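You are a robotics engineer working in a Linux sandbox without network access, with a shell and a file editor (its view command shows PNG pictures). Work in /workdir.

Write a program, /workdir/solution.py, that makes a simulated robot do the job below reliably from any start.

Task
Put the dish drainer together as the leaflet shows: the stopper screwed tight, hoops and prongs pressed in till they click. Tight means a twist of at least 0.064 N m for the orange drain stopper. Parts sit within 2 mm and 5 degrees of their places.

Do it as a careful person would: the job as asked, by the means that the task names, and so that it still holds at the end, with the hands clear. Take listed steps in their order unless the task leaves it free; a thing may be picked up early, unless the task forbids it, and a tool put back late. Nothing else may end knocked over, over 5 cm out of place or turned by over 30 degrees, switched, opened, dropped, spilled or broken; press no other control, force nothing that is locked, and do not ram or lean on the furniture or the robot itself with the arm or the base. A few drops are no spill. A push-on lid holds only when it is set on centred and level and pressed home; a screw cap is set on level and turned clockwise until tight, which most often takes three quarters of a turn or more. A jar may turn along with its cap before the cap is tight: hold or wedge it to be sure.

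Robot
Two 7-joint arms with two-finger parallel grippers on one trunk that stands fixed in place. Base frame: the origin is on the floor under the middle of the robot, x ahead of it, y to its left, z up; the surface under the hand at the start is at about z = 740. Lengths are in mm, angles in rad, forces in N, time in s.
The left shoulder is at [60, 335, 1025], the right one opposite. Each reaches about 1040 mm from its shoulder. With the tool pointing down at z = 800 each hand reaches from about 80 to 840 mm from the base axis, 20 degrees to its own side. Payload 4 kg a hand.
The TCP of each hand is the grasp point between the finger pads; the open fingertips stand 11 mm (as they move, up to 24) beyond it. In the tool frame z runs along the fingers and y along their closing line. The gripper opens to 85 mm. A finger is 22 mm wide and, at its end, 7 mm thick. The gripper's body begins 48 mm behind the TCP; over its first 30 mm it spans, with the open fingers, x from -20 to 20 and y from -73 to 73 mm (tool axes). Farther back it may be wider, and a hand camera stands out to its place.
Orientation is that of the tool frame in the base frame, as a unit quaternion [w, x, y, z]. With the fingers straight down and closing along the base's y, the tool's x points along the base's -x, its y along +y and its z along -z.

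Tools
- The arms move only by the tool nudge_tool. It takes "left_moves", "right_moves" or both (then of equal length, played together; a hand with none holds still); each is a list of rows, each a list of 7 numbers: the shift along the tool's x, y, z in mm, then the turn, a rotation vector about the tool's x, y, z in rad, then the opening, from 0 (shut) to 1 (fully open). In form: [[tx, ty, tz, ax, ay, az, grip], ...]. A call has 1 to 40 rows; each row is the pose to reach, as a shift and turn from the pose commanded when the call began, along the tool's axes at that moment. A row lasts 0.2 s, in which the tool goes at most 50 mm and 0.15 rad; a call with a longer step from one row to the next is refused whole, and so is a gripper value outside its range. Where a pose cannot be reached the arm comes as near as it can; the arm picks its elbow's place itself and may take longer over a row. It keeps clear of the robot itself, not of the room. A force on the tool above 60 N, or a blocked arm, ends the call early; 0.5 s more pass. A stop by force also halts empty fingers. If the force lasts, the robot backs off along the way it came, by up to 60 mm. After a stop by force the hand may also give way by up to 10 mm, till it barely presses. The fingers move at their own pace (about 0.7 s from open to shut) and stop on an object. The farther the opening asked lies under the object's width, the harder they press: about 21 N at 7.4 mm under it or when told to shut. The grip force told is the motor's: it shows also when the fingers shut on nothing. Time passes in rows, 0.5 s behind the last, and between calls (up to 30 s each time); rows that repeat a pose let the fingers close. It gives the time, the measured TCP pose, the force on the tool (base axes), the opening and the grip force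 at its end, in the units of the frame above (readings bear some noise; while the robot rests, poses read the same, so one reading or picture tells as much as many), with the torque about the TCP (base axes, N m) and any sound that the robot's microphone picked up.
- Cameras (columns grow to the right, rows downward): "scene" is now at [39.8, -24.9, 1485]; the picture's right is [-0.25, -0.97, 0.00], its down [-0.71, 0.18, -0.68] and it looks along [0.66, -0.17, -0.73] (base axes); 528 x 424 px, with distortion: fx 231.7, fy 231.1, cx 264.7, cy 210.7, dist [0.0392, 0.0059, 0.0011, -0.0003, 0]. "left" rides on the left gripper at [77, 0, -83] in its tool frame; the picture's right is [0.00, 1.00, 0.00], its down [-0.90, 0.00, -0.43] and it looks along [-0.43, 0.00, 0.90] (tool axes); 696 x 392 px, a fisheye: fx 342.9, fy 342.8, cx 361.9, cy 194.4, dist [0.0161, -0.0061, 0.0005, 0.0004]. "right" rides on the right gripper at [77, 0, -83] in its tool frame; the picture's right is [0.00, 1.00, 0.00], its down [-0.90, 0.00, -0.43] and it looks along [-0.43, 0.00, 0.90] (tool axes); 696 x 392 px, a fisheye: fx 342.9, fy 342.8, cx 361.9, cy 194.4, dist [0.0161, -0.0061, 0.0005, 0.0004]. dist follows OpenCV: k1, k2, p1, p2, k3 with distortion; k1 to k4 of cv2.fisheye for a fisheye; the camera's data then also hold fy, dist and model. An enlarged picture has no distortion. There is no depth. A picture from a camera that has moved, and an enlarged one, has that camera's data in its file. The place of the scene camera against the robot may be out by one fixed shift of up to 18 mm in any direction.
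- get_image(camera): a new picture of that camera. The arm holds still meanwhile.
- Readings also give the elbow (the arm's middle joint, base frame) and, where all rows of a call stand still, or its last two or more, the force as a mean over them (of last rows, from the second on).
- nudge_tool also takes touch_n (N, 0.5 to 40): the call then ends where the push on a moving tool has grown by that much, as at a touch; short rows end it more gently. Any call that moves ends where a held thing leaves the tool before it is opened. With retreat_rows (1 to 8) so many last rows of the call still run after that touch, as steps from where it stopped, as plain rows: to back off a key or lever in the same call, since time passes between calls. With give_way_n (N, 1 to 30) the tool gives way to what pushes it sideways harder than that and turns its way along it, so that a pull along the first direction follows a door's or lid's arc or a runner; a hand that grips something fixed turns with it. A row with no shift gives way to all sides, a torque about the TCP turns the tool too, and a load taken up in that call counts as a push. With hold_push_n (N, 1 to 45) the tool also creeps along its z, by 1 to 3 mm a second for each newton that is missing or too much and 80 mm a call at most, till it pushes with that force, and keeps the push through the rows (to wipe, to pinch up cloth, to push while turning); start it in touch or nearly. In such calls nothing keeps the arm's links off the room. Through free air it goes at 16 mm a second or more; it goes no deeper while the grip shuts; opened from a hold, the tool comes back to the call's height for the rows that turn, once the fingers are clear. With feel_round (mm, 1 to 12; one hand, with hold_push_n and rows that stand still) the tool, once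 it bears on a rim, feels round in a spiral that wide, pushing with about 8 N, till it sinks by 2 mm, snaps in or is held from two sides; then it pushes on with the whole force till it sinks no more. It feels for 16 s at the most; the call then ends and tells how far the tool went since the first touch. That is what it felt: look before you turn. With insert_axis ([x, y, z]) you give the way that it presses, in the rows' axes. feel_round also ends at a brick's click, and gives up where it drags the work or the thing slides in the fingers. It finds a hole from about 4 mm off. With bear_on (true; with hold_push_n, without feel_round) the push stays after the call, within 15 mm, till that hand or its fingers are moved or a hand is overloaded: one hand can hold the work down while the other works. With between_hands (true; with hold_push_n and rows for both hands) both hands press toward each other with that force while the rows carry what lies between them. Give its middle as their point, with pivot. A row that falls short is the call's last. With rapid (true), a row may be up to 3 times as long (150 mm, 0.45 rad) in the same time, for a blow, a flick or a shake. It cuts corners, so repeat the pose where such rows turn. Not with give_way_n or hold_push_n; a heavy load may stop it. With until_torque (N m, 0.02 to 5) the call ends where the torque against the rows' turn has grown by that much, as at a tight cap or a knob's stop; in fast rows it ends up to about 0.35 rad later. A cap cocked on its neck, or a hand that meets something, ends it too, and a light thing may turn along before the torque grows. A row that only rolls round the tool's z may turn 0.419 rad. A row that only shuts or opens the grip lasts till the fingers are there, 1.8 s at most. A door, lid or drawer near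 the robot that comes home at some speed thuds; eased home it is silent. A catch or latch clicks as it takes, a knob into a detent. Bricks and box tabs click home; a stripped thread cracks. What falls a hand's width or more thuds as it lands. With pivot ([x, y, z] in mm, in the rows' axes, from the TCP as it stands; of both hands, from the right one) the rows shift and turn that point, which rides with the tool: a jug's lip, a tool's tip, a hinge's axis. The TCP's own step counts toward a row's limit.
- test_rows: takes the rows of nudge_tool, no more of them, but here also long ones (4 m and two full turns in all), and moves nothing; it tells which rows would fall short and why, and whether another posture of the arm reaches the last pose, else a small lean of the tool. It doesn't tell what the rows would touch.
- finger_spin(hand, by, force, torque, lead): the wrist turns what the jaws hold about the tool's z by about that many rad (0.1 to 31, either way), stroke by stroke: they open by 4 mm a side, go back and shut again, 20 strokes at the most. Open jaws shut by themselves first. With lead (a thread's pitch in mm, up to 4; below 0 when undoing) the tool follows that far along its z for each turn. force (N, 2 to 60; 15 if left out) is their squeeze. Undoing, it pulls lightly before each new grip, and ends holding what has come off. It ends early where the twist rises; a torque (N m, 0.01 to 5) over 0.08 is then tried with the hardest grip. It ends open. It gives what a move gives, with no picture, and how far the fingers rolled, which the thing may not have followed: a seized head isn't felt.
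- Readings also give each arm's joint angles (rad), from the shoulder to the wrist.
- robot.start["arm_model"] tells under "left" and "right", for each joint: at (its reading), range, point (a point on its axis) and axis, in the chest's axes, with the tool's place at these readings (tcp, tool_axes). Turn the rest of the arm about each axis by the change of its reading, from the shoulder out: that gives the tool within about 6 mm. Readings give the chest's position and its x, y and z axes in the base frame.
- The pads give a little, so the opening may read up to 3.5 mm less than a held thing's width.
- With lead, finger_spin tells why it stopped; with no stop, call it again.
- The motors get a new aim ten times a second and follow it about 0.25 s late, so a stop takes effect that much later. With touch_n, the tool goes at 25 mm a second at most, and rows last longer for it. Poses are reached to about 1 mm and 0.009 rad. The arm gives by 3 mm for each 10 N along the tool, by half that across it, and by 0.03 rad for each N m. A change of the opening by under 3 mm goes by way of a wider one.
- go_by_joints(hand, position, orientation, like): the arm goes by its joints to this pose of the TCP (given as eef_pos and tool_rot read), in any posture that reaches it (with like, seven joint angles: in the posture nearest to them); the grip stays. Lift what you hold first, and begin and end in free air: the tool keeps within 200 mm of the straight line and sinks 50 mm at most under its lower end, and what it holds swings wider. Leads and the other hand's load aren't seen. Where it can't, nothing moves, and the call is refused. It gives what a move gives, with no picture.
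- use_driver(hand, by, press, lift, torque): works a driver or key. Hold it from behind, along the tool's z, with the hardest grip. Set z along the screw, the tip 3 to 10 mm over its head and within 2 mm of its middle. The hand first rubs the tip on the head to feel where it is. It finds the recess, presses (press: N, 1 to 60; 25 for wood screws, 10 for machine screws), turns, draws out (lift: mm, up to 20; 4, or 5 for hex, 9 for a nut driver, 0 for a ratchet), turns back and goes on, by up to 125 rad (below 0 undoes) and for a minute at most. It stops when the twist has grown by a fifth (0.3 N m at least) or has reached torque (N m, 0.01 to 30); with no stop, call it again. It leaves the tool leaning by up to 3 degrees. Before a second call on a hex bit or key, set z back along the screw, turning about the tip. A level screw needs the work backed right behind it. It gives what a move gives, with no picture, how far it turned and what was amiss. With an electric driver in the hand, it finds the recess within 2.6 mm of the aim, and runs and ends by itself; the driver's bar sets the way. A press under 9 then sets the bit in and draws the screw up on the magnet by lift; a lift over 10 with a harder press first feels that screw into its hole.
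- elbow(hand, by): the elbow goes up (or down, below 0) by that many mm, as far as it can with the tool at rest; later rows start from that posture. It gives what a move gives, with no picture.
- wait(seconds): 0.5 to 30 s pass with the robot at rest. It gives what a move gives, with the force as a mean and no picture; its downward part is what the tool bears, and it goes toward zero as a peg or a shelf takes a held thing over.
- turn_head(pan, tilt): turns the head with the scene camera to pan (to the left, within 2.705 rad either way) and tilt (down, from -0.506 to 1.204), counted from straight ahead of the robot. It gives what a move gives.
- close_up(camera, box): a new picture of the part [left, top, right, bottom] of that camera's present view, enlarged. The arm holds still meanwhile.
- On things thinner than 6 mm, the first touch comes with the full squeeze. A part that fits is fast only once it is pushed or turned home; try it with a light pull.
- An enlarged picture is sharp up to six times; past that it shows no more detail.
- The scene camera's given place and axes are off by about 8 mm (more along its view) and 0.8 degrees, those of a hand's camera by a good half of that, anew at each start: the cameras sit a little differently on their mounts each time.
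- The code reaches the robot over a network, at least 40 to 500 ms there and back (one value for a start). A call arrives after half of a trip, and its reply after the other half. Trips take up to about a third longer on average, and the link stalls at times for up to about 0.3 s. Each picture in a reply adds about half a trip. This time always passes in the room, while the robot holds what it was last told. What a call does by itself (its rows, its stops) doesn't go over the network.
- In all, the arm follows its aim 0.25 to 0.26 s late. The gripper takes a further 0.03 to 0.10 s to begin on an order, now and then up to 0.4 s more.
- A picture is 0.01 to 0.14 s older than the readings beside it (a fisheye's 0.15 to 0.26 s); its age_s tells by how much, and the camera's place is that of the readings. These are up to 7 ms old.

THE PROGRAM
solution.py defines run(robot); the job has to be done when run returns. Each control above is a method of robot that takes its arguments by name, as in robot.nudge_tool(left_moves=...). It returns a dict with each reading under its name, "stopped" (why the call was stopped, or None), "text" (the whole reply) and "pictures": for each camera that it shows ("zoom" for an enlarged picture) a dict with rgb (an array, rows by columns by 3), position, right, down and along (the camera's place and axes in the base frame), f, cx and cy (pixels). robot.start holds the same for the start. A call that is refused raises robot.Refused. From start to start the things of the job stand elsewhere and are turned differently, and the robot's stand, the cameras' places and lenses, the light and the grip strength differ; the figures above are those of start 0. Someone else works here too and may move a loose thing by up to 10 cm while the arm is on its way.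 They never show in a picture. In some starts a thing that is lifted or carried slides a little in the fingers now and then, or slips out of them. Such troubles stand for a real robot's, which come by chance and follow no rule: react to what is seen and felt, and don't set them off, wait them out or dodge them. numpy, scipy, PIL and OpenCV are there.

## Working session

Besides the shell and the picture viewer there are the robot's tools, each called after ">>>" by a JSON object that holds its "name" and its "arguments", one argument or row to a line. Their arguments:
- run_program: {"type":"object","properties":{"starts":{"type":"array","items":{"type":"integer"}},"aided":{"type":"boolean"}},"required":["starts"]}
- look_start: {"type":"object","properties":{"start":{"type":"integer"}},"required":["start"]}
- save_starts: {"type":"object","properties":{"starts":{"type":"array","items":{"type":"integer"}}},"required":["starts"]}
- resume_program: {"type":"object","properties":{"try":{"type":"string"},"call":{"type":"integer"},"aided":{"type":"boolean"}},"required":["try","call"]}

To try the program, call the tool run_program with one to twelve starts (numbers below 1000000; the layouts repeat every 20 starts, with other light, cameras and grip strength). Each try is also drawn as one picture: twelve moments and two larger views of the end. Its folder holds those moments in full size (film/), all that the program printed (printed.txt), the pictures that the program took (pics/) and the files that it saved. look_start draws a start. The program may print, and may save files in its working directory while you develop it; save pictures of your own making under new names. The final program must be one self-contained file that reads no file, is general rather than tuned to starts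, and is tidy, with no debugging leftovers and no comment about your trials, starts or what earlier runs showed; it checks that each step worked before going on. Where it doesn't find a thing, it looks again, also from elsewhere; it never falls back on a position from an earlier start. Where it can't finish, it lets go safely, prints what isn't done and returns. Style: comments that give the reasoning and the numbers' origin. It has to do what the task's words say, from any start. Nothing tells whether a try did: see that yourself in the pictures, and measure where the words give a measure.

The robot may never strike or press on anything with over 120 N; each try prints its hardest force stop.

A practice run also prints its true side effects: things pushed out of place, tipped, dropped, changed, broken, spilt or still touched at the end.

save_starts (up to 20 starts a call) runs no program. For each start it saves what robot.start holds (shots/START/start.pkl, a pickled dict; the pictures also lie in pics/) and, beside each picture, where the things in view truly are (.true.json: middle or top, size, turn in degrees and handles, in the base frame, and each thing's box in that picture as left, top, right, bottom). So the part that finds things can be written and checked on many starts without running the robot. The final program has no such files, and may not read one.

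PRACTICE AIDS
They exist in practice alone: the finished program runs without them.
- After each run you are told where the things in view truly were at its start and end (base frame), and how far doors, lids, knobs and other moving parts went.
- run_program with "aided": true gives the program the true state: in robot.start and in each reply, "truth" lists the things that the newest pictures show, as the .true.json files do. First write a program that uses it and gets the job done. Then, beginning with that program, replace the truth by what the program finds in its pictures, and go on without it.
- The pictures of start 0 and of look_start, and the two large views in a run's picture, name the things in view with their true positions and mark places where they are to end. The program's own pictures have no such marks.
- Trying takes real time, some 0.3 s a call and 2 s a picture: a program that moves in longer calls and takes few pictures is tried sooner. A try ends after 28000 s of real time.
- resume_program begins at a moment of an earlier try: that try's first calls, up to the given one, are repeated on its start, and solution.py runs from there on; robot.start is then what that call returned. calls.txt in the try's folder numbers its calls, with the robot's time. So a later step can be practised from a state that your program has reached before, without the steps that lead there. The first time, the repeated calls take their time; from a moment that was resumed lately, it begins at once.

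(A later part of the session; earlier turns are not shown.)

```bash
cd /workdir; cat dev/p3_find.py
```

```text
# ---------------------------------------------------------------------------- finding the parts

UPRIGHT, ON_EDGE, FLAT_ON, INVERTED = (turn(v * math.pi / 2) for v in (0 * X, X, Y, 2 * X))
SELF_STANDING = (STOPPER, HOLDER)       # the others stand only in a stand or socket


class Silhouettes:
    """Where each view shows a colour, projected onto the table under a box of the room."""

    STEP, RIM = 2.0, 130.0

    def __init__(self, shots, colour, low, high, known):
        self.corner, self.z = low[:2] - self.RIM, low[2]
        self.views = []
        for shot in shots:
            image = np.dstack([shot.colour(colour), shot.colour('black')])
            image, valid = shot.plan_view(image, self.corner, (high - low)[:2] + 2 * self.RIM, self.z, self.STEP, known)
            valid[[0, -1]] = valid[:, [0, -1]] = False
            # Thin parts must not fall between the probes; a black stand may hide a part's foot.
            black = 0.55 * image[..., 1]
            on, round_it = (np.maximum(c, black) for c in (cv2.dilate(image[..., 0], np.ones((3, 3))), image[..., 0]))
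            # Views from afar count less.
            eye = shot.frame[:3, 3]
            spots = self.corner + self.STEP * np.moveaxis(np.indices(valid.shape), 0, -1)
            sight = valid * ramp(np.linalg.norm(spots - eye[:2], axis=-1) / (eye[2] - self.z), 2.2, 0.9)
            self.views.append((eye, np.dstack([on * sight, round_it * sight, sight]).astype(np.float32)))

    def spots(self, eye, points):
        drop = (eye[2] - self.z) / np.maximum(eye[2] - points[..., 2:], 1)
        return (eye[:2] - self.corner + (points[..., :2] - eye[:2]) * drop) / self.STEP

    @staticmethod
    def read(image, spots):
        at = np.moveaxis(spots + 0.5, -1, 0).astype(np.intp)
        return np.moveaxis(image.reshape(-1, 3)[np.ravel_multi_index(at, image.shape[:2], 'clip')], -1, 0)

    def agreed(self, points):
        """The share of the views that see each point which show the colour there."""
        on, _, sight = sum(self.read(image, self.spots(eye, points)) for eye, image in self.views)
        return on / np.maximum(sight, 1.6)

    def match(self, points):
        """For each set of points: the colour on them less that 4 mm outside their outline."""
        total, count = np.zeros(len(points)), np.zeros(len(points))
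        ways = circle(1.0, n=12)[:, :2]
        for eye, image in self.views:
            rows = self.read(image, self.spots(eye, points[:, :6]))[2].any(1)
            spots = self.spots(eye, points[rows])
            outmost = np.take_along_axis(spots, (ways @ spots.transpose(0, 2, 1)).argmax(2)[..., None], 1)
            on, _, seen = self.read(image, spots).mean(2)
            _, round_it, seen_round = self.read(image, outmost + ways * 4 / self.STEP).mean(2)
            # Glare can spoil a view, so none counts for less than nothing.
            total[rows] += np.maximum((2 * on - seen) * seen_round - round_it * seen, 0)
            count[rows] += seen * seen_round
        return total / np.maximum(count, 1.6)


def guesses(model, shots, low, high, known):
    """Poses at which the model's colour is found on it but not round it, the likeliest first.

    Random poses through coloured spots of the room are scored, and the better ones are bred."""
    views = Silhouettes(shots, model.colour, low, high, known)
    grid = np.stack(np.meshgrid(*(np.arange(a + 2, b, 5.0) for a, b in zip(low, high)), indexing='ij'), -1)
    patches, count = label(views.agreed(grid) > 0.66, np.ones((3, 3, 3)))
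    if not count:
        return []
    # A wide patch of the colour, like the leaflet or the floor, gets few more tries than a part.
    sizes = np.bincount(patches.ravel())[patches].ravel()
    chance = (patches.ravel() > 0) * np.minimum(sizes / 30, (sizes / 30) ** -0.7)
    random = np.random.default_rng(0)
    inside = random.choice(skin(model.pieces, 3.0, -1.0), 32) - model.centre
    ways = unit(random.normal(size=(60, 3)) / np.ptp(model.corners, axis=0))
    hull = model.corners[np.unique((ways @ model.corners.T).argmax(1))] - model.centre
    probes = np.vstack([inside, hull - unit(hull)])

    def foot(R):
        return (R[:, 2] @ hull.T).min(1)

    def score(R, p):
        height = foot(R) + p[:, 2] - low[2]
        odd = ramp(height, -2, -8) + 0.1 * ramp(height, BOARD, 20) + 0.1 * ramp(height, 20, 60)     # sunk, afloat
        odd += 0.03 * (R[:, 2, 2] < 0.95) + (R[:, 2, 2] < -0.5) * (model not in SELF_STANDING)  # fallen, on its head
        return views.match(probes @ R.transpose(0, 2, 1) + p[:, None]) - odd

    n = int(np.clip(chance.sum() * 40, 6000, 40000))
    rests = np.array([UPRIGHT, UPRIGHT, UPRIGHT, ON_EDGE, ON_EDGE, FLAT_ON, INVERTED])[:, :3, :3]
    R = Rotation.from_rotvec(np.outer(random.uniform(0, 2 * math.pi, n), Z)).as_matrix() @ random.choice(rests, n)
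    any_way = np.arange(n) % 4 == 0
    R[any_way] = Rotation.random(any_way.sum(), random_state=0).as_matrix()
    p = random.choice(grid.reshape(-1, 3), n, p=chance / chance.sum())
    p -= np.einsum('nij,nj->ni', R, random.choice(inside, n))
    p[:, 2] = np.where(any_way, p[:, 2], low[2] + random.uniform(0, BOARD, n) - foot(R))
    value = np.concatenate([score(R[k:k + 4000], p[k:k + 4000]) for k in range(0, n, 4000)])
    for keep, spread in zip((800, 500, 300, 200, 150, 100), (6, 5, 4, 3, 2, 1)):
        # Only the best pose of each place and attitude lives on, so that no part crowds out another.
        order = np.argsort(-value)
        kind = np.c_[p / 12, 2 * R[:, 2, 2], 2 * abs(R[:, 0, 0 if not model.round else 2])].round()
        best = order[np.sort(np.unique(kind[order], axis=0, return_index=True)[1])[:keep]]
        R, p, value = R[best], p[best], value[best]
        for k in range(12):
            free = (1, 1, 1) if k % 2 else (0, 0, 1)      # every other step keeps it resting as it is
            R1 = Rotation.from_rotvec(random.normal(0, spread / model.radius, p.shape) * free).as_matrix() @ R
            p1 = p + random.normal(0, 0.6 * spread, p.shape) * (1, 1, free[0])
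            value1 = score(R1, p1)
            better = value1 > value
            R[better], p[better], value[better] = R1[better], p1[better], value1[better]
    found = []
    for k in np.argsort(-value):
        T = pose(R[k], p[k]) @ shift(-model.centre)
        near = [other for other, _ in found if np.linalg.norm(apply(T - other, model.centre)) < 20]
        if value[k] > 0.3 and len(near) < 4 and all(model.apart(T, other) > 10 for other in near):
            found.append((T, value[k]))
    return found


def sharpest(shots, point, count=4):
    """The views that show the point in most detail."""
    showing = [s for s in shots if s.within(s.project(point), 15) and s.pick(s.cover(), s.project(point)) > 1e5]
    return sorted(showing, key=lambda s: np.linalg.norm(s.frame[:3, 3] - point) / s.f[0])[:count]


def upright(T):
    return T[2, 2] > 0.9999


def fit_part(model, T, shots, others, spread=4.0):
    """Fit a part that is within about `spread` mm of T; one that stands upright stays so."""
    turning = spread / model.radius
    rising, tipping = (0.7, FLAT) if upright(T) else (spread / 2, turning)
    reaches = (1.5 * spread, spread, spread / 2, 1.2)
    return refine(model, T, shots, (spread, spread, rising, tipping, tipping, turning), reaches, others)


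def variants(model, guess, table):
    """Poses that look much like the guess from afar, each with a bonus for how usual it is."""
    found = [(guess, 0.0), (guess @ shift(model.centre) @ INVERTED @ shift(-model.centre), 0.0)]
    if model not in SELF_STANDING:
        found = [(T, bonus) for T, bonus in found if T[2, 2] > -0.5]
    for T, _ in list(found):
        if T[2, 2] > 0.9:
            T = nudged(T, np.r_[0, 0, 0, rotvec(swing(T[:3, 2], Z))], model.centre)
            heights = (0.0, BOARD) if model in SELF_STANDING else (BOARD,)
            found += [(shift(0, 0, table + h - T[2, 3]) @ T, 0.05 if model in SELF_STANDING else 0.25)
                      for h in heights if abs(table + h - T[2, 3]) < 12] + [(T, 0.02)]
    return found


def find_parts(model, count, shots, low, high, known):
    """Up to `count` parts of this kind in a box over the table: the guesses whose edges fit."""
    fits = []
    for guess, value in guesses(model, shots, low, high, known)[:6 + 4 * count]:
        views = sharpest(shots, apply(guess, model.centre))
        for T, bonus in variants(model, guess, low[2]) if len(views) > 1 else ():
            T, share = fit_part(model, T, views, known)
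            if share > 0.4:
                fits.append((share + value + bonus, T))
    found = []
    for _, T in sorted(fits, key=lambda fit: -fit[0]):
        if all(np.linalg.norm(apply(T - other.pose, model.centre)) > 20 for other in found):
            found.append(Thing(model, T))
    return found[:count]


def consensus(shots, image_of, corner, size, z, step):
    """The mean of the shots' images, seen from above on the level z."""
    views = [s.plan_view(image_of(s), corner, size, z, step) for s in shots]
    return sum(v * valid for v, valid in views) / np.maximum(sum(valid for _, valid in views), 1)


def disc(radius):
    return cv2.getStructuringElement(cv2.MORPH_ELLIPSE, (2 * int(radius) + 1,) * 2)


class Plan:
    """The table from above: where it is bare, and where parts may lie at all."""

    CORNER, SIZE, STEP = np.array([100.0, -1000.0]), (900, 1600), 2.0

    def __init__(self, shots, table):
        def seen(colour, height):
            return consensus(shots, lambda s: s.colour(colour), self.CORNER, self.SIZE, table + height, self.STEP)

        self.table, self.wood = table, seen('wood', 0)
        # What is neither wood, base nor cloth, and wider than any part, is the leaflet, tub or floor.
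        other = (self.wood + seen('green', 0) < 0.3).astype(np.uint8)
        other = cv2.morphologyEx(other, cv2.MORPH_CLOSE, disc(12 / self.STEP))
        self.open = cv2.morphologyEx(other, cv2.MORPH_OPEN, disc(60 / self.STEP)) == 0
        self.stands = cv2.GaussianBlur(seen('black', BOARD + 6) + 0.3 * (1 - seen('wood', BOARD + 2)), (0, 0), 2)
        self.stands *= self.open * (seen('green', 0) < 0.5)

    def at(self, image, points):
        cells = np.clip((points[..., :2] - self.CORNER) / self.STEP + 0.5, 0, np.array(image.shape) - 1)
        return image[tuple(np.moveaxis(cells.astype(int), -1, 0))]

    def find_board(self, board, stands, between, taken):
        """The pose at which the board's black stands show, with wood between them; or None."""
        spots = self.CORNER + self.STEP * np.argwhere(self.stands > 0.4)
        for model, T in taken:
            spots = spots[(abs(apply(inv(T), np.c_[spots, 0 * spots[:, 0]])) > model.corners.max(0))[:, :2].any(1)]
        if not len(spots):
            return None
        pattern = (np.array(stands + between) - stands[-1]) @ (1, 1j)

        def score(spots, yaws):
            p = (spots @ (1, 1j))[:, None, None] + np.exp(1j * yaws)[:, None] * pattern
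            shown = np.minimum(self.at(self.stands, np.stack([p.real, p.imag], -1)), 0.8)
            return shown[..., :len(stands)].mean(-1) - shown[..., len(stands):].mean(-1)

        yaws = np.arange(0, 360, 1.5) * DEG
        scores = np.vstack([score(part, yaws) for part in np.array_split(spots, len(spots) // 300 + 1)])
        spot, yaw = np.unravel_index(scores.argmax(), scores.shape)
        T = shift(*spots[spot], self.table) @ turn(Z * yaws[yaw]) @ shift(*-np.array(stands[-1]), 0)
        return Thing(board, T), scores.max()
```

```bash
cd /workdir; cat dev/p4_arm.py dev/p5_plan.py
```

```text
# ---------------------------------------------------------------------------- the arm
# Link lengths and joint ranges are those of the right arm's arm_model, less a margin.

SHOULDER = np.array([60.0, -335.0, 1025.0])
UPPER_ARM, FOREARM, HAND = 420.8, 314.4, 309.5
REACH = 723.0           # from the shoulder to the wrist, with the elbow still bent by 0.35
JOINT_LOW = np.array([-2.0, 0.1, -2.9, 0.35, -2.6, 0.2, -2.85])
JOINT_HIGH = np.array([2.0, 2.1, 2.9, 2.4, 2.6, 1.95, 2.85])
DOWN = turn(Y * math.pi)
GIVE = np.array([0.15, 0.15, 0.3])      # mm per N, along the tool's axes
ROW_SHIFT, ROW_TURN = 45.0, 0.14      # a row may have 50 mm and 0.15 rad


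def joints_for(T):
    """The joint angles that put the tool at T with the elbow up, or None if the arm is too short."""
    def frame(R, about_z, about_y):
        return R @ (turn(Z * about_z) @ turn(Y * about_y))[:3, :3]

    def polar(v):
        return math.atan2(v[1], v[0]), math.acos(np.clip(v[2], -1, 1))

    wrist = T[:3, 3] - HAND * T[:3, 2] - SHOULDER
    span = np.linalg.norm(wrist)
    if not UPPER_ARM - FOREARM < span < UPPER_ARM + FOREARM:
        return None
    u = wrist / span
    up = unit(Z - u * u[2])
    along = (UPPER_ARM ** 2 - FOREARM ** 2 + span ** 2) / (2 * span)
    elbow = along * u + math.sqrt(UPPER_ARM ** 2 - along ** 2) * up
    q1, q2 = polar(elbow / UPPER_ARM)
    R = frame(np.eye(3), q1, q2)
    q3, q4 = polar(R.T @ unit(wrist - elbow))
    R = frame(R, q3, q4)
    q5, q6 = polar(R.T @ T[:3, 2])
    q7, _ = polar(-frame(R, q5, q6).T @ T[:3, 0])
    return np.array([q1, q2, -q3, q4, -q5, q6, -q7])


def reachable(T):
    q = joints_for(T)
    return q is not None and (q >= JOINT_LOW).all() and (q <= JOINT_HIGH).all()


def within_reach(T):
    """T, shifted level till the arm is neither stretched out nor folded up.

    With the wrist too near, the upper arm stands upright and joints 1 and 3 wind up."""
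    wrist = T[:3, 3] - HAND * T[:3, 2] - SHOULDER
    out = math.hypot(*wrist[:2])
    allowed = np.clip(out, max(285, 170 + 0.57 * wrist[2]), math.sqrt(max(REACH ** 2 - wrist[2] ** 2, 0)))
    return shift((allowed - out) * unit(wrist * (1, 1, 0))) @ T


def hand_pose(position, lean, yaw):
    """Fingers down and turned by yaw (0: camera toward the robot); the wrist leans to (x, y)."""
    return shift(position) @ turn((-lean[1], lean[0], 0)) @ turn(Z * yaw) @ DOWN


def lean_of(T):
    return np.cross(rotvec(swing(-Z, T[:3, 2])), Z)[:2]


def wrapped(a):
    return (a + math.pi) % (2 * math.pi) - math.pi


def roll_of(T):
    """The angle of the wrist's last joint."""
    return joints_for(within_reach(T))[6]


def route(A, B, roll):
    """Poses from A to B.  The last joint, now at `roll`, turns evenly and so stays off its stops."""
    first, last = roll + wrapped(roll_of(A) - roll), roll_of(B)
    way, leaning = B[:3, 3] - A[:3, 3], lean_of(B) - lean_of(A)
    n = int(max(np.linalg.norm(way) / 36, (abs(last - first) + np.linalg.norm(leaning)) / 0.125)) + 1
    path = []
    for s in np.arange(1, n) / n:
        T = within_reach(hand_pose(A[:3, 3] + s * way, lean_of(A) + s * leaning, 0))
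        path.append(T @ turn(Z * (roll_of(T) - first - s * (last - first))))
    return path + [B]


def read_pose(reply, side):
    w, x, y, z = reply[side + '_tool_rot']
    return pose(Rotation.from_quat([x, y, z, w]).as_matrix(), reply[side + '_eef_pos'])


def rows_through(start, poses, grip, shift_limit=ROW_SHIFT, turn_limit=ROW_TURN):
    """Rows of nudge_tool for straight moves from start through the poses."""
    rows, last = [], start
    for T in poses:
        step = inv(last) @ T
        by, about = step[:3, 3], rotvec(step)
        n = int(max(np.linalg.norm(by) / shift_limit, np.linalg.norm(about) / turn_limit)) + 1
        for s in np.arange(1, n + 1) / n:
            M = inv(start) @ last @ shift(s * by) @ turn(s * about)
            rows.append([*map(float, M[:3, 3]), *map(float, rotvec(M)), float(grip)])
        last = T
    return rows


class Arm:
    """The right arm, with its camera."""

    def __init__(self, robot):
        self.robot, self.reply = robot, robot.start
        self.opening = FULL_OPENING
        self.bias = np.eye(4)       # from the TCP's reading to the place that the camera's data give
        self.lens, self.tint = np.eye(4), 1.0
        self.optics = Shot(robot.start['pictures']['right'], FULL_OPENING)
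        self.snaps = 0

    def call(self, control, **arguments):
        self.reply = getattr(self.robot, control)(**arguments)
        self.snaps += sum(line.count('snap') + line.count('click')
                          for line in self.reply['text'].split('\n') if line.startswith('heard'))
        return self.reply['stopped']

    @property
    def tool(self):
        return read_pose(self.reply, 'right') @ self.bias

    @property
    def gap(self):
        return self.reply['right_finger_gap']

    @property
    def force(self):
        return np.array(self.reply['right_wrist_force'], float)

    @property
    def roll(self):
        return self.reply['right_joint angles'][6]

    def play(self, rows, **options):
        return self.call('nudge_tool', right_moves=rows, **options)

    def still(self, count):
        return [[0.0] * 6 + [self.opening / FULL_OPENING]] * count

    def move(self, *poses, step=ROW_SHIFT, **options):
        """Straight through the poses; returns why the move was stopped, or None."""
        poses = list(poses)
        while poses:
            # One call takes 40 rows; under half a turn its rotation vectors stay unambiguous.
            start, count = self.tool, 1
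            while (count < len(poses) and np.linalg.norm(rotvec(inv(start) @ poses[count])) < 2.9
                   and len(rows_through(start, poses[:count + 1], 0, step)) < 39):
                count += 1
            rows = rows_through(start, poses[:count], self.opening / FULL_OPENING, step)
            poses = poses[count - (len(rows) > 39):]
            stopped = self.play(rows[:39] + rows[:39][-1:], **options)
            if stopped:
                return stopped
        return None

    def miss(self, T):
        """How far the tool is from T, in mm; 0.01 rad count as 1 mm."""
        off = inv(self.tool) @ T
        return max(np.linalg.norm(off[:3, 3]), 100 * np.linalg.norm(rotvec(off)))

    def settle(self, T, within=0.8):
        """The joints stick and slip by about 1 mm, so the aim is repeated till it is met."""
        for _ in range(4):
            if self.miss(T) > within:
                self.move(T, touch_n=8)

    def relax(self):
        """Give way to what presses on the tool, so that the arm doesn't spring when it lets go."""
        for _ in range(3):
            if np.linalg.norm(self.force) > 3:
                T = self.tool
                self.move(T @ shift(GIVE * (T[:3, :3].T @ self.force)))

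    def open_to(self, gap):
        self.opening = float(np.clip(gap, 0, FULL_OPENING))
        self.play(self.still(2))

    def shot(self, picture):
        shot = Shot(picture, self.gap, self.lens, self.tint)
        self.bias = inv(read_pose(self.reply, 'right')) @ shot.tool
        return shot

    def picture(self):
        return self.shot(self.robot.get_image(camera='right')['pictures']['right'])

    def close_up(self, points, least=120):
        """An enlarged square picture that holds the points, at least `least` pixels of the view."""
        uv = self.optics.pixels(apply(inv(self.tool @ MOUNT @ self.lens), points))
        size = np.array([self.optics.width, self.optics.height])
        side = int(np.clip(np.ptp(uv, axis=0).max() + 24, least, size.min()))
        corner = np.clip((uv.min(0) + uv.max(0) - side) / 2, 0, size - side).astype(int).tolist()
        reply = self.robot.close_up(camera='right', box=corner + [c + side for c in corner])
        return self.shot(reply['pictures']['zoom'])

    def look(self, points):
        """The whole view and a close-up, taken again if the arm crept between the two."""
        for _ in range(3):
            shots = [self.picture(), self.close_up(points)]
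            if np.linalg.norm(apply(shots[0].tool - shots[1].tool, 60 * Z)) < 0.6:
                break
        return shots


# ---------------------------------------------------------------------------- the scene

TABLE = 740.0       # from the task; the base's fitted pose gives it more exactly
TRAVEL = 128.0      # the hand and its load travel this high; a prong in its stand reaches 105


class Scene:
    """What is known to be where."""

    def __init__(self):
        self.base = None
        self.fitted = []        # the parts that are in place, with poses in the base's frame
        self.loose = []
        self.boards = {}
        self.shots = []         # the views of the last survey

    @property
    def table(self):
        return TABLE if self.base is None else self.base[2, 3]

    def parts(self, without=None):
        return ([Thing(model, self.base @ T) for model, T in self.fitted]
                + [part for part in self.loose if part is not without])

    def replace(self, part, *by):
        self.loose = [other for other in self.loose if other is not part] + list(by)

    def points(self, without=None):
        things = [Thing(BASE, self.base), *self.boards.values(), *self.parts(without)]
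        return np.vstack([apply(T, model.skin) for model, T in things])

    def trespass(self, T):
        """How many mm the hand at T stands out toward the leaflet or the wall on the right.

        The leaflet leans back by 27 degrees, is 265 high, and may begin right behind the base."""
        x, y, z = (apply(T, HAND_CORNERS) - (0, 0, self.table)).T
        back = T[0, 3] + 40
        if self.base is not None:
            back = max(back, apply(self.base, BASE.corners)[:, 0].max() + 15)
        return max(((x - back - 0.5 * z) * (z < 290)).max(), min(T[1, 3] - 120, -680) - y.min(), 0)

    def strain(self, T):
        """The cost of a pose of the tool; infinite if the arm can't take it."""
        q = joints_for(T)
        wrist = T[:3, 3] - HAND * T[:3, 2]
        if q is None or wrist[0] < 170:     # that is where the trunk begins
            return math.inf
        room = min((q - JOINT_LOW).min(), (JOINT_HIGH - q).min())
        return math.inf if room < 0 else angle(T[:3, 2], -Z) ** 2 + max(0.3 - room, 0) + self.trespass(T) / 40

    def raised(self, T, load=(), height=TRAVEL):
        """T, lifted till the hand and its load (points in the tool frame) are that high."""
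        lowest = apply(T, np.vstack([HAND_CORNERS, *load]))[:, 2].min()
        return shift(0, 0, max(self.table + height - lowest, 0)) @ T

    def free(self, T, gap, points, margin):
        """Whether the hand can come straight down to T without meeting the table or the points."""
        boxes = hand_boxes(gap)
        boxes += np.where(np.arange(len(boxes)) < 4, margin, margin + 3)[:, None, None] * np.array([-1, 1])
        up = np.where(abs(T[2, :3]) < 1e-6, 1e-6, T[2, :3])
        for box in boxes:
            corners = apply(T, block(*box))
            low, high = corners.min(0), corners.max(0)
            if low[2] < self.table - 1:
                return False
            near = points[(points > low).all(1) & (points[:, :2] < high[:2]).all(1)]
            # The heights of the hand at which each point is between each pair of the box's sides.
            heights = (apply(inv(T), near)[:, :, None] - box) / up[:, None]
            if (heights.max(2).min(1) > np.maximum(heights.min(2).max(1), 0)).any():
                return False
        return True

    def bare_spots(self, near, radius):
        """Places of bare table with that much room round them, nearest first and well apart."""
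        corner, step = np.array([200.0, -750.0]), 5.0
        views = [s.plan_view(s.colour('wood'), corner, (500, 1000), self.table, step) for s in self.shots]
        wood = sum(v * valid for v, valid in views) / np.maximum(sum(valid for _, valid in views), 1) > 0.5
        taken = np.clip(((self.points()[:, :2] - corner) / step).astype(int), 0, np.array(wood.shape) - 1)
        wood[tuple(taken.T)] = wood[[0, -1]] = wood[:, [0, -1]] = False
        room = step * cv2.distanceTransform(wood.astype(np.uint8), cv2.DIST_L2, 5)
        found = []
        for spot in sorted(corner + step * np.argwhere(room > min(radius, 0.9 * room.max())),
                           key=lambda p: np.linalg.norm(p - near[:2])):
            if all(np.linalg.norm(spot - other) > 90 for other in found):
                found.append(spot)
        return found[:3]


# ---------------------------------------------------------------------------- planning a grip

# tool: the tool's pose in the part's frame.  width: the part's, between the pads.
Grasp = namedtuple('Grasp', 'tool width cost')
# Where the gripped point lies on the pad (across it, and from its tip), and that place's cost.
PAD_SPOTS = ((0, 14, 0.0), (0, 7, 0.2), (4, 5.5, 0.4), (-4, 5.5, 0.4), (7, 4, 0.7), (-7, 4, 0.7), (0, 2, 1.0))


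def grasps(point, closing, width, cost=0.0):
    """Grasps of one point, with the hand anywhere round the line along which it closes."""
    toward = X if closing is Z else -Z
    frame = pose(np.stack([np.cross(closing, toward), closing, toward], 1), point)
    return [Grasp(frame @ turn(Y * tilt) @ shift(-across, 0, depth - fingertip(width)), width,
                  cost + extra + 0.5 * min(abs(tilt), 1))
            for tilt in np.arange(-165, 181, 15) * DEG for across, depth, extra in PAD_SPOTS]


# The first point of each part is the one for a part that stands upright.
GRASPS = {model: sorted(itertools.chain(*lists), key=lambda grasp: grasp.cost) for model, lists in {
    STOPPER: [grasps((0, 0, 20.5), Y, 25.5), grasps((0, 0, 14), Z, 28, 1.0)],
    PRONG: [grasps((0, 0, 74), Y, 13), grasps((0, 0, 48), Y, 13.5, 0.6)],
    HOOP: [grasps((0, 0, 80), Y, 8), grasps((40, 0, 48), X, 8, 1.0), grasps((-40, 0, 48), X, 8, 1.0)],
    HOLDER: [grasps((0, 0, 59), X, 48), grasps((0, 0, 36), X, 48, 0.5), grasps((22.7, 0, 36), Z, 72, 1.0)],
    DIVIDER: [grasps((0, 0, 87), Y, 2.4), grasps((0, 0, 80), X, 26, 1.0), grasps((0, 0, 56), X, 41.6, 1.5)],
}.items()}

# pose: the part's, where the hand goes to.  gap: the opening on the way in or out.
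Stop = namedtuple('Stop', 'cost pose gap')


def turnings(model, T):
    """The poses in which the part looks as it does at T; a round one's begin with y level."""
    if model.round and abs(T[2, 2]) < 0.95:
        level = unit(np.cross(Z, T[:3, 2]))
        T = pose(np.stack([np.cross(level, T[:3, 2]), level, T[:3, 2]], 1), T[:3, 3])
    return [T @ S for S in model.turns]


def best_stop(scene, model, poses, grasp, points, gaps, now):
    """The cheapest of the part's poses at which the hand fits, with this grasp; or None.

    `gaps` are the openings to try, as room beside the part.  `now` is where the tool is."""
    options = []
    for P in poses:
        T = P @ grasp.tool
        if T[2, 2] < -0.45 and abs(T[2, 1]) < 0.5:      # leaning 63 degrees at most, closing about level
            cost = scene.strain(T)
            if cost < math.inf:
                top = scene.raised(T, [apply(inv(grasp.tool), model.corners)])
                short = np.linalg.norm(within_reach(top) - top)
                if short < 15:
                    options.append((cost + short / 30 + 0.02 * (1 - T[:3, 0] @ now[:3, 0]), P))
    found = []
    for cost, P in sorted(options, key=lambda option: option[0]):
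        if found and cost > min(stop.cost for stop in found):
            break
        T = P @ grasp.tool
        if scene.free(T, grasp.width, points, 1.0):
            for k, (room, margin) in enumerate(gaps):
                gap = min(grasp.width + 2 * room, FULL_OPENING)
                if scene.free(T, gap, points, margin):
                    found.append(Stop(cost + 0.25 * k, P, gap))
                    break
    return min(found, key=lambda stop: stop.cost, default=None)


# Room beside the part and margin to other things: ample if that can be had, else tight.
PICK_GAPS = ((8, 6.0), (8, 2.5), (4, 1.5), (2.2, 0.8))
DROP_GAPS = ((5, 5.0), (2.2, 0.8))


def plan_pick(scene, part, targets, now):
    """The cheapest (grasp, stop) to pick the part up so that it can go to one of the targets."""
    model, points = part.model, scene.points(without=part)
    poses, best, limit = turnings(*part), None, math.inf
    for grasp in GRASPS[model]:
        if grasp.cost >= limit:
            break
        if not clears_itself(model, grasp):
            continue
        pick = best_stop(scene, model, poses, grasp, points, PICK_GAPS, now)
        if pick and grasp.cost + pick.cost < limit:
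            drop = best_stop(scene, model, targets, grasp, points, DROP_GAPS, pick.pose @ grasp.tool)
            if drop and grasp.cost + pick.cost + drop.cost < limit:
                best, limit = (grasp, pick), grasp.cost + pick.cost + drop.cost
    return best


def clears_itself(model, grasp):
    """Whether nothing of the hand but the pads' faces meets the part."""
    points = apply(inv(grasp.tool), model.skin)[:, None]
    boxes = hand_boxes(grasp.width + 4)
    return not ((points > boxes[:, :, 0]) & (points < boxes[:, :, 1])).all(2).any()


def view_pose(scene, point, roll, slant, distance, load):
    """A pose from which the camera sees the point, as near to that roll and slant as may be.

    The slant is the hand's lean toward the camera's side.  The point is seen 0.2 rad above the
    picture's middle, clear of the fingers, and so from 14 degrees more than the slant."""
    aim = apply(MOUNT, distance * np.array([0, -math.sin(0.2), math.cos(0.2)]))
    yaw = roll - math.pi + math.atan2(*(point - SHOULDER)[1::-1])
    best, limit = None, math.inf
    changes = itertools.product(np.arange(-5, 6) * 0.15, np.arange(-5, 6) * 0.15, (0, 0.4, -0.4, 0.8, -0.8))
    for change in sorted(changes, key=lambda c: math.hypot(c[0], c[1], c[2] / 2)):
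        cost = 4 * math.hypot(change[0], change[1], change[2] / 2)
        if cost > limit:
            break
        lean = change[:2] - slant * np.array([math.cos(yaw + change[2]), math.sin(yaw + change[2])])
        if np.linalg.norm(lean) < 0.9:
            T = scene.raised(hand_pose(point, lean, yaw + change[2]) @ shift(-aim), load)
            cost += scene.strain(T) + np.linalg.norm(within_reach(T) - T) / 30
            if cost < limit and abs(roll_of(T) - roll) < 1.6:
                best, limit = T, cost
    return best
```

```bash
cd /workdir; cat dev/p6_job.py
```

```text
# ---------------------------------------------------------------------------- the job

# Each part's place in the base's frame, in the leaflet's order.  The stopper's is where its
# thread begins: three turns of 2 mm take it down onto its gasket.
STEPS = ([Thing(STOPPER, shift(*DRAIN, 12.2))]
         + [Thing(PRONG, shift(*p, FLOOR)) for p in PRONG_SOCKETS]
         + [Thing(HOOP, shift(x, -35, FLOOR) @ turn(Z * math.pi / 2)) for x, _ in HOOP_SOCKETS[::2]]
         + [Thing(HOLDER, shift(*SEAT, FLOOR)), Thing(DIVIDER, shift(*SEAT, FLOOR + 2.5))])
SCREWED_HOME = shift(*DRAIN, DRAIN_TOP - 11.6)
# How far above its place a part meets the mouth of what it goes into.
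MOUTH = {STOPPER: DRAIN_TOP - 12.2, PRONG: PRONG_TOP - FLOOR, HOOP: HOOP_TOP - FLOOR,
         HOLDER: SEAT_TOP - FLOOR, DIVIDER: 72 - 2.5}
# The ways a part can be put down to be gripped anew, the one nearest to upright first.
RESTS = {STOPPER: (UPRIGHT, FLAT_ON), PRONG: (FLAT_ON,), HOOP: (ON_EDGE,), DIVIDER: (ON_EDGE,),
         HOLDER: (UPRIGHT, ON_EDGE, FLAT_ON)}
LEFT_PARK = (340, 580, 1120)    # beside the left shoulder, out of the right arm's way
ALL_ROUND = (2.1, 0.0, -2.1)    # angles of the wrist's last joint, a third of a turn apart


class Surprise(Exception):
    """Things are not as the last look showed them."""


def up(height):
    return shift(0, 0, height)


class Job:
    def __init__(self, robot):
        self.arm, self.scene = Arm(robot), Scene()
        self.held = None        # the part in the fingers, with its pose in the tool frame
        self.width = 0.0        # the gap at which it was gripped
        self.lost_at = None     # where the hand was when a part left it
        self.calibrated = False

    # ------------------------------------------------------------------ moving

    @property
    def load(self):
        return [apply(self.held.pose, self.held.model.corners)] if self.held else []

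    @property
    def carried(self):
        return [Thing(self.held.model, self.arm.tool @ self.held.pose)] if self.held else []

    def check_grip(self):
        if self.held and self.arm.gap < 0.5 * self.width:
            name, self.held, self.lost_at = self.held.model.name, None, self.arm.tool[:3, 3]
            raise Surprise(f'the {name} has left the fingers')

    def move(self, *poses, **options):
        """A move through what should be free air."""
        stopped = self.arm.move(*poses, **options)
        self.check_grip()
        if stopped:
            raise Surprise(f'a move was stopped: {stopped}')

    def rise(self):
        """Straight up to the travel height; slowly at first, out of a stand or past a neighbour."""
        T = self.arm.tool
        height = self.scene.raised(T, self.load)[2, 3] - T[2, 3]
        if height > 3:
            steps = [h for h in (4, 10, 16, 22, 30, 45, 75, 105) if h < height] + [height]
            self.move(*[within_reach(up(h) @ T) for h in steps])

    def travel(self, T):
        """To the travel height over T."""
        self.rise()
        path = route(self.arm.tool, within_reach(self.scene.raised(T, self.load)), self.arm.roll)
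        self.move(*[within_reach(self.scene.raised(P, self.load)) for P in path])

    def lower(self, T):
        """Down to T from above it, feeling for anything in the way."""
        height = self.arm.tool[2, 3] - T[2, 3]
        self.move(*[within_reach(up(h) @ T) for h in np.arange(0, max(height, 1), 25)[::-1]], touch_n=8)

    def views(self, points, distance, slant, rolls=ALL_ROUND, zoom=0):
        """Pictures of the places from all round, beginning at the side that the hand is on."""
        arm, shots = self.arm, []
        for roll in rolls[::-1] if arm.roll < 0 else rolls:
            left = list(points)
            while left:
                point = left.pop(np.argmin([np.linalg.norm(p - arm.tool[:3, 3]) for p in left]))
                T = view_pose(self.scene, point, roll, slant, distance, self.load)
                if T is not None:
                    self.travel(T)
                    arm.play(arm.still(1))
                    shots.append(arm.close_up(point + block(*[(-zoom, zoom)] * 3)) if zoom else arm.picture())
        return shots

    # ------------------------------------------------------------------ looking

    def find_base(self):
        """Look over the table till the base is seen; the first time, calibrate the camera on it."""
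        arm, scene = self.arm, self.scene
        first = (480, -240) if scene.base is None else scene.base[:2, 3]
        for place in (first, first, (550, 50), (550, -520), (380, -240), (680, -240)):
            shots = self.views([np.r_[place, scene.table]], 480, 0.0, (2.3, -0.4))
            if not self.calibrated:
                arm.tint = tint_of(shots, scene.table)
            for T in base_candidates([s.corrected(arm.lens, arm.tint) for s in shots], scene.table)[:2]:
                if self.measure_base(T):
                    return
        raise Surprise('the base is not to be seen')

    def measure_base(self, T):
        arm, scene = self.arm, self.scene
        if self.calibrated:
            shots = self.views([T[:3, 3]], 330, 0.1, (np.clip(arm.roll, -2.3, 2.3),))
            T, share = fit_base(T, shots[0], self.carried) if shots else (T, 0)
        else:
            shots = self.views([T[:3, 3]], 300, 0.3, (2.3, 1.15, 0.0, -1.15, -2.3))
            lens, T, shares = calibrate((base_candidates(shots, scene.table) + [T])[0], shots)
            share = shares.min() if len(shots) > 3 else 0
            if share > 0.55:
                arm.lens, self.calibrated = lens, True
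        if share > 0.55:
            scene.base, scene.shots = T, [s.corrected(arm.lens, arm.tint) for s in shots]
        return share > 0.55

    def survey(self, wide):
        """Find the loose parts: on both sides of the base, and wherever one was lost."""
        scene = self.scene
        self.arm.opening = FULL_OPENING     # the fingers hide least when they are wide apart
        self.find_base()
        middle = scene.base[:3, 3]
        places = [middle + (dx, dy, 0) for dx, dy in ((-50, 320), (-170, -170), (40, -280), (-130, -380))]
        if wide:
            places += [middle + (dx, dy, 0) for dx, dy in ((-200, -450), (120, -450), (-200, 0), (0, 520))]
        if self.lost_at is not None or scene.fitted:
            places.append(middle)
        if self.lost_at is not None:
            places.append(np.r_[self.lost_at[:2], scene.table])
        scene.shots += self.views(places, 380, 0.25)
        low, high = np.r_[150, middle[1] - 620, scene.table], middle + (260, 680, 115)
        scene.loose = []
        for model in (PRONG, DIVIDER, STOPPER, HOLDER, HOOP):
            count = sum(s.model is model for s in STEPS) - sum(s.model is model for s in scene.fitted)
            if count:
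                scene.loose += find_parts(model, count, scene.shots, low, high, scene.parts())
        for board, model, places in BOARDS:
            found = find_board(board, model, places, scene.loose, scene.shots, scene.table)
            if found:
                scene.boards[board] = found

    def study(self, part):
        """The part as close, slanting views show it, or None if it isn't there."""
        model, scene = part.model, self.scene
        centre = apply(part.pose, model.centre)
        self.arm.opening = FULL_OPENING
        shots = self.views([centre], 250, 0.45, zoom=model.radius + 15)
        low, high = np.r_[centre[:2] - 70, scene.table], np.r_[centre[:2] + 70, scene.table + 115]
        found = find_parts(model, 1, shots, low, high, scene.parts(without=part))
        scene.replace(part, *found)
        return found[0] if found else None

    def track_base(self, shots, near):
        """Fit the base anew: it slides easily.  The fit is best at its point `near`."""
        scene = self.scene
        others = scene.parts() + self.carried
        T, share = refine(BASE, scene.base, shots, (3, 3, 1, 0.003, 0.003, 0.02), (4, 2, 1.2, 0.8), others,
                          centre=near)
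        if share < 0.6:
            T, share = fit_base(scene.base, shots[0], others)
        if share < 0.6:
            raise Surprise('the base is not where it was')
        scene.base = pose(turn(Z * yaw_of(T))[:3, :3], (0, 0, 0))
        scene.base[:3, 3] = apply(T, near) - apply(scene.base, near)

    def track_held(self, shots):
        """Fit the part in the fingers.  The flat pads let it slide and turn only in their plane,
        though a hoop can roll about its wire, too."""
        model, T = self.held
        tool = shots[0].tool
        grip = apply(inv(T), (0, 0, fingertip(self.width) - 10))
        sigma = (2.5, 0.5, 3, 0.03 if model is HOOP else 0.012, 0.06, 0.03 if model is HOOP else 0.01)
        best, best_share = None, 0.0
        for slid, turned in itertools.product((0, 8, -8), (0, 0.15, -0.15, 0.3, -0.3)):
            start = tool @ nudged(T, np.array([0, 0, slid, 0, turned, 0]), grip)
            P, share = refine(model, start, shots, sigma, (5, 3, 1.5, 1, 0.8), self.scene.parts(), tool, grip)
            if share > best_share:
                best, best_share = P, share
            if share > 0.7:
                break
        if best_share < 0.4:
            raise Surprise(f'the {model.name} is not seen in the fingers')
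        self.held = Thing(model, inv(tool) @ best)

    # ------------------------------------------------------------------ picking up

    def in_socket(self, T, step):
        """Whether a part at T has its foot in the step's socket."""
        off = inv(self.scene.base @ step.pose) @ step.model.alike(T, self.scene.base @ step.pose)
        return (math.hypot(*off[:2, 3]) < 4 and off[2, 3] < MOUTH[step.model] - 1.5
                and np.linalg.norm(rotvec(off)) < 0.3)

    def targets(self, step, near):
        """Lists of poses to bring a part to: its place, else ever less upright on the table."""
        model, scene = step.model, self.scene
        yield turnings(model, scene.base @ step.pose)
        spots = scene.bare_spots(near, model.radius + 45)
        for rest in RESTS[model]:
            T = rest @ shift(-model.centre)
            T = up(scene.table - model.lowest(T)) @ T
            halves = (0, math.pi) if rest is not UPRIGHT else (0,)
            yield [shift(*spot, 0) @ turn(Z * yaw) @ T @ turn(Z * half) for spot in spots
                   for yaw in np.arange(0, 360, 30) * DEG for half in halves]

    def choose(self, step):
        """A part for this step and how to grip it.  One that has fallen goes first."""
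        model, scene = step.model, self.scene
        parts = [part for part in scene.loose if part.model is model]
        for part in sorted(parts, key=lambda p: (not self.in_socket(p.pose, step), upright(p.pose),
                                                 np.linalg.norm(p.pose[:3, 3] - SHOULDER))):
            if model in SELF_STANDING or not upright(part.pose):
                part = self.study(part)
                if part is None:
                    continue
            for targets in self.targets(step, part.pose[:3, 3]):
                plan = plan_pick(scene, part, targets, self.arm.tool)
                if plan:
                    return (part, *plan)
        raise Surprise(f'no {model.name} is seen where it can be gripped')

    def take(self, step):
        arm, scene = self.arm, self.scene
        part, grasp, stop = self.choose(step)
        model, T = part.model, stop.pose
        self.rise()
        arm.opening = stop.gap
        self.travel(T @ grasp.tool)
        # Look from the travel height, and again from just over the part if that is much lower.
        top = apply(T, model.corners)[:, 2].max() - scene.table
        for height in (TRAVEL, top + 15) if top < TRAVEL - 50 else (TRAVEL,):
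            if height < TRAVEL:
                self.lower(scene.raised(T @ grasp.tool, height=height))
            fit, share = fit_part(model, T, [arm.close_up(apply(T, model.corners))], scene.parts(without=part))
            if share < 0.5:
                raise Surprise(f'the {model.name} is not where it was')
            T = model.alike(fit, T)
        goal = T @ grasp.tool
        self.lower(up(12) @ goal)
        arm.settle(up(12) @ goal)
        if arm.move(goal, step=3, touch_n=5):
            arm.relax()
            if arm.miss(goal) > 4:
                raise Surprise(f'the fingers met something over the {model.name}')
        arm.open_to(0)
        scene.replace(part)
        if abs(arm.gap - grasp.width) > max(1.5, 0.2 * grasp.width):
            arm.open_to(stop.gap)
            raise Surprise(f'the fingers did not close on the {model.name}')
        # Closing has centred the part between the pads; along them it is where it was seen.
        off = inv(arm.tool) @ goal
        self.held, self.width = Thing(model, shift(off[0, 3], 0, off[2, 3]) @ inv(grasp.tool)), arm.gap

    # ------------------------------------------------------------------ putting in

    def release(self, gap):
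        self.arm.relax()
        part, self.held = self.carried[0], None
        self.arm.open_to(gap)
        return part

    def deliver(self, step):
        """Bring the held part to its place and fasten it (True), or put it down (False)."""
        model, scene = step.model, self.scene
        if self.in_socket(self.carried[0].pose, step):
            return self.fasten(step, self.width + 4.4)
        self.rise()
        grasp = Grasp(inv(self.held.pose), self.width, 0.0)
        for k, targets in enumerate(self.targets(step, self.arm.tool[:3, 3])):
            stop = best_stop(scene, model, targets, grasp, scene.points(), DROP_GAPS, self.arm.tool)
            if stop and k == 0:
                self.insert(step, stop.pose)
                return self.fasten(step, stop.gap)
            if stop:
                self.put_down(stop)
                return False
        raise Surprise(f'there is no room for the {model.name}')

    def put_down(self, stop):
        arm = self.arm
        self.travel(stop.pose @ inv(self.held.pose))
        self.track_held([arm.picture()])
        goal = self.held.model.alike(stop.pose, self.carried[0].pose) @ inv(self.held.pose)
        self.lower(up(BOARD + 6) @ goal)
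        arm.move(up(-5) @ goal, step=1.5, touch_n=3)
        self.check_grip()
        self.scene.loose.append(self.release(stop.gap))
        self.rise()

    def aim(self, step):
        """Look at the held part and its socket together; returns the tool's pose for its place."""
        model, scene = step.model, self.scene
        socket = apply(scene.base @ step.pose, model.corners.clip(max=(99, 99, 0))) + Z * MOUTH[model]
        shots = self.arm.look(np.vstack([socket - 15, socket + 15, apply(self.carried[0].pose, model.corners)]))
        self.track_held(shots)
        self.track_base(shots, step.pose[:3, 3])
        place = scene.base @ step.pose
        if model is DIVIDER:        # it goes by the holder, which has play in its seat
            seat = scene.base @ STEPS[-2].pose
            holder, share = refine(HOLDER, seat, shots, (1, 1, 0.5, 0.005, 0.005, 0.015), (2, 1.2, 0.8), self.carried)
            if share > 0.4:
                place = holder @ inv(seat) @ place
        return model.alike(place, self.carried[0].pose) @ inv(self.held.pose)

    def insert(self, step, place):
        """Bring the part's foot into its socket."""
        arm, mouth = self.arm, MOUTH[step.model]
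        self.travel(place @ inv(self.held.pose))
        goal = self.aim(step)
        for attempt in range(4):
            self.lower(up(mouth + 9) @ goal)
            for _ in range(3):
                last, goal = goal, self.aim(step)
                arm.settle(up(mouth + 5) @ goal, 0.6)
                if step.model.apart(goal @ self.held.pose, last @ self.held.pose) < 2 and arm.miss(up(mouth + 5) @ goal) < 2:
                    break
            deep = up(mouth - min(mouth, 20)) @ goal
            arm.move(deep, step=1.5, touch_n=4)
            self.check_grip()
            if attempt and arm.tool[2, 3] - goal[2, 3] > mouth - min(0.5 * mouth, 9):
                arm.play(arm.still(2), hold_push_n=6, feel_round=3, insert_axis=(-arm.tool[2, :3]).tolist())
                self.check_grip()
            if arm.tool[2, 3] - goal[2, 3] < mouth - min(0.5 * mouth, 9):
                return
            self.move(up(10) @ arm.tool)
        raise Surprise(f'the {step.model.name} does not go in')

    def fasten(self, step, gap):
        arm, scene, model = self.arm, self.scene, step.model
        snaps = arm.snaps
        if model is STOPPER:
            self.screw()
            step = Thing(model, SCREWED_HOME)
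        else:
            height = (self.carried[0].pose - scene.base @ step.pose)[2, 3]
            if height > 15:
                arm.move(up(8 - height) @ arm.tool, step=4, touch_n=6)
            arm.move(up(-min(height, 15) - 12) @ arm.tool, step=1.5, touch_n=19 if model in (PRONG, HOOP) else 6)
            self.check_grip()
            self.release(gap)
        self.rise()
        T = model.alike(scene.base @ step.pose, scene.base @ step.pose)
        shots = arm.look(apply(T, model.corners))
        fit, share = refine(model, T, shots, (1, 1, 3, 0.03, 0.03, 0.02), (3, 2, 1.2, 0.8), scene.parts())
        print('   fastened', model.name, 'snaps', arm.snaps - snaps, 'share', round(share, 2), np.round((inv(T) @ fit)[:3, 3], 1))
        scene.fitted.append(step)
        return True

    def screw(self):
        arm, scene = self.arm, self.scene
        for stroke in range(14):
            axis = scene.base @ STEPS[0].pose
            start, arc = arm.tool, []
            while len(arc) < 21:
                T = axis @ turn(-Z * 0.135 * (len(arc) + 1)) @ inv(axis) @ start
                if not reachable(T) or abs(joints_for(T)[6] - joints_for((arc or [start])[-1])[6]) > 1:
                    break
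                arc.append(T)
            if len(arc) > 2:
                stopped = arm.play(rows_through(start, arc, 0), hold_push_n=5, until_torque=0.06)
                self.check_grip()
                print('   stroke', round(wrapped(yaw_of(start) - yaw_of(arm.tool)), 2), arm.tool[:3, 3].round(1), stopped, np.round([arm.call('wait', seconds=0.5) or arm.reply['right_torque'][2] for _ in range(5)], 2))
                if stopped:
                    break
                if len(arc) == 21:
                    continue
            part = self.release(self.width + 16)
            self.regrip(part.pose[2, 3])
        self.release(self.width + 16)

    def regrip(self, height):
        arm, scene = self.arm, self.scene
        self.track_base(arm.look(apply(scene.base @ STEPS[0].pose, block((-40, 40), (-40, 40), (0,)))), STEPS[0].pose[:3, 3])
        axis = scene.base @ STEPS[0].pose
        axis[2, 3] = height
        grasp = GRASPS[STOPPER][0]
        tool = grasp.tool @ shift(0, 0, -7)
        poses = [P @ tool for P in turnings(STOPPER, axis) if reachable(P @ tool)]
        goal = max(poses, key=lambda T: joints_for(T)[6])
        self.move(*route(arm.tool, goal, arm.roll))
        arm.settle(goal)
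        arm.open_to(0)
        self.held, self.width = Thing(STOPPER, inv(arm.tool) @ axis), arm.gap

    # ------------------------------------------------------------------ the whole

    def install(self, step):
        for attempt in range(10):
            try:
                if self.held is None:
                    self.take(step)
                if self.deliver(step):
                    self.lost_at = None
                    return True
            except Surprise as surprise:
                print(f'Looking again: {surprise}.')
                self.recover(attempt)
        return False

    def recover(self, attempt):
        self.arm.relax()
        if self.held:
            self.find_base()
        else:
            self.rise()
            self.survey(wide=attempt > 1)

    def work(self):
        left = read_pose(self.arm.reply, 'left')
        self.arm.call('nudge_tool', left_moves=rows_through(left, [pose(left[:3, :3], LEFT_PARK)], 1.0))
        self.survey(wide=False)
        for step in STEPS:
            self.install(step)


def run(robot):
    Job(robot).work()
```

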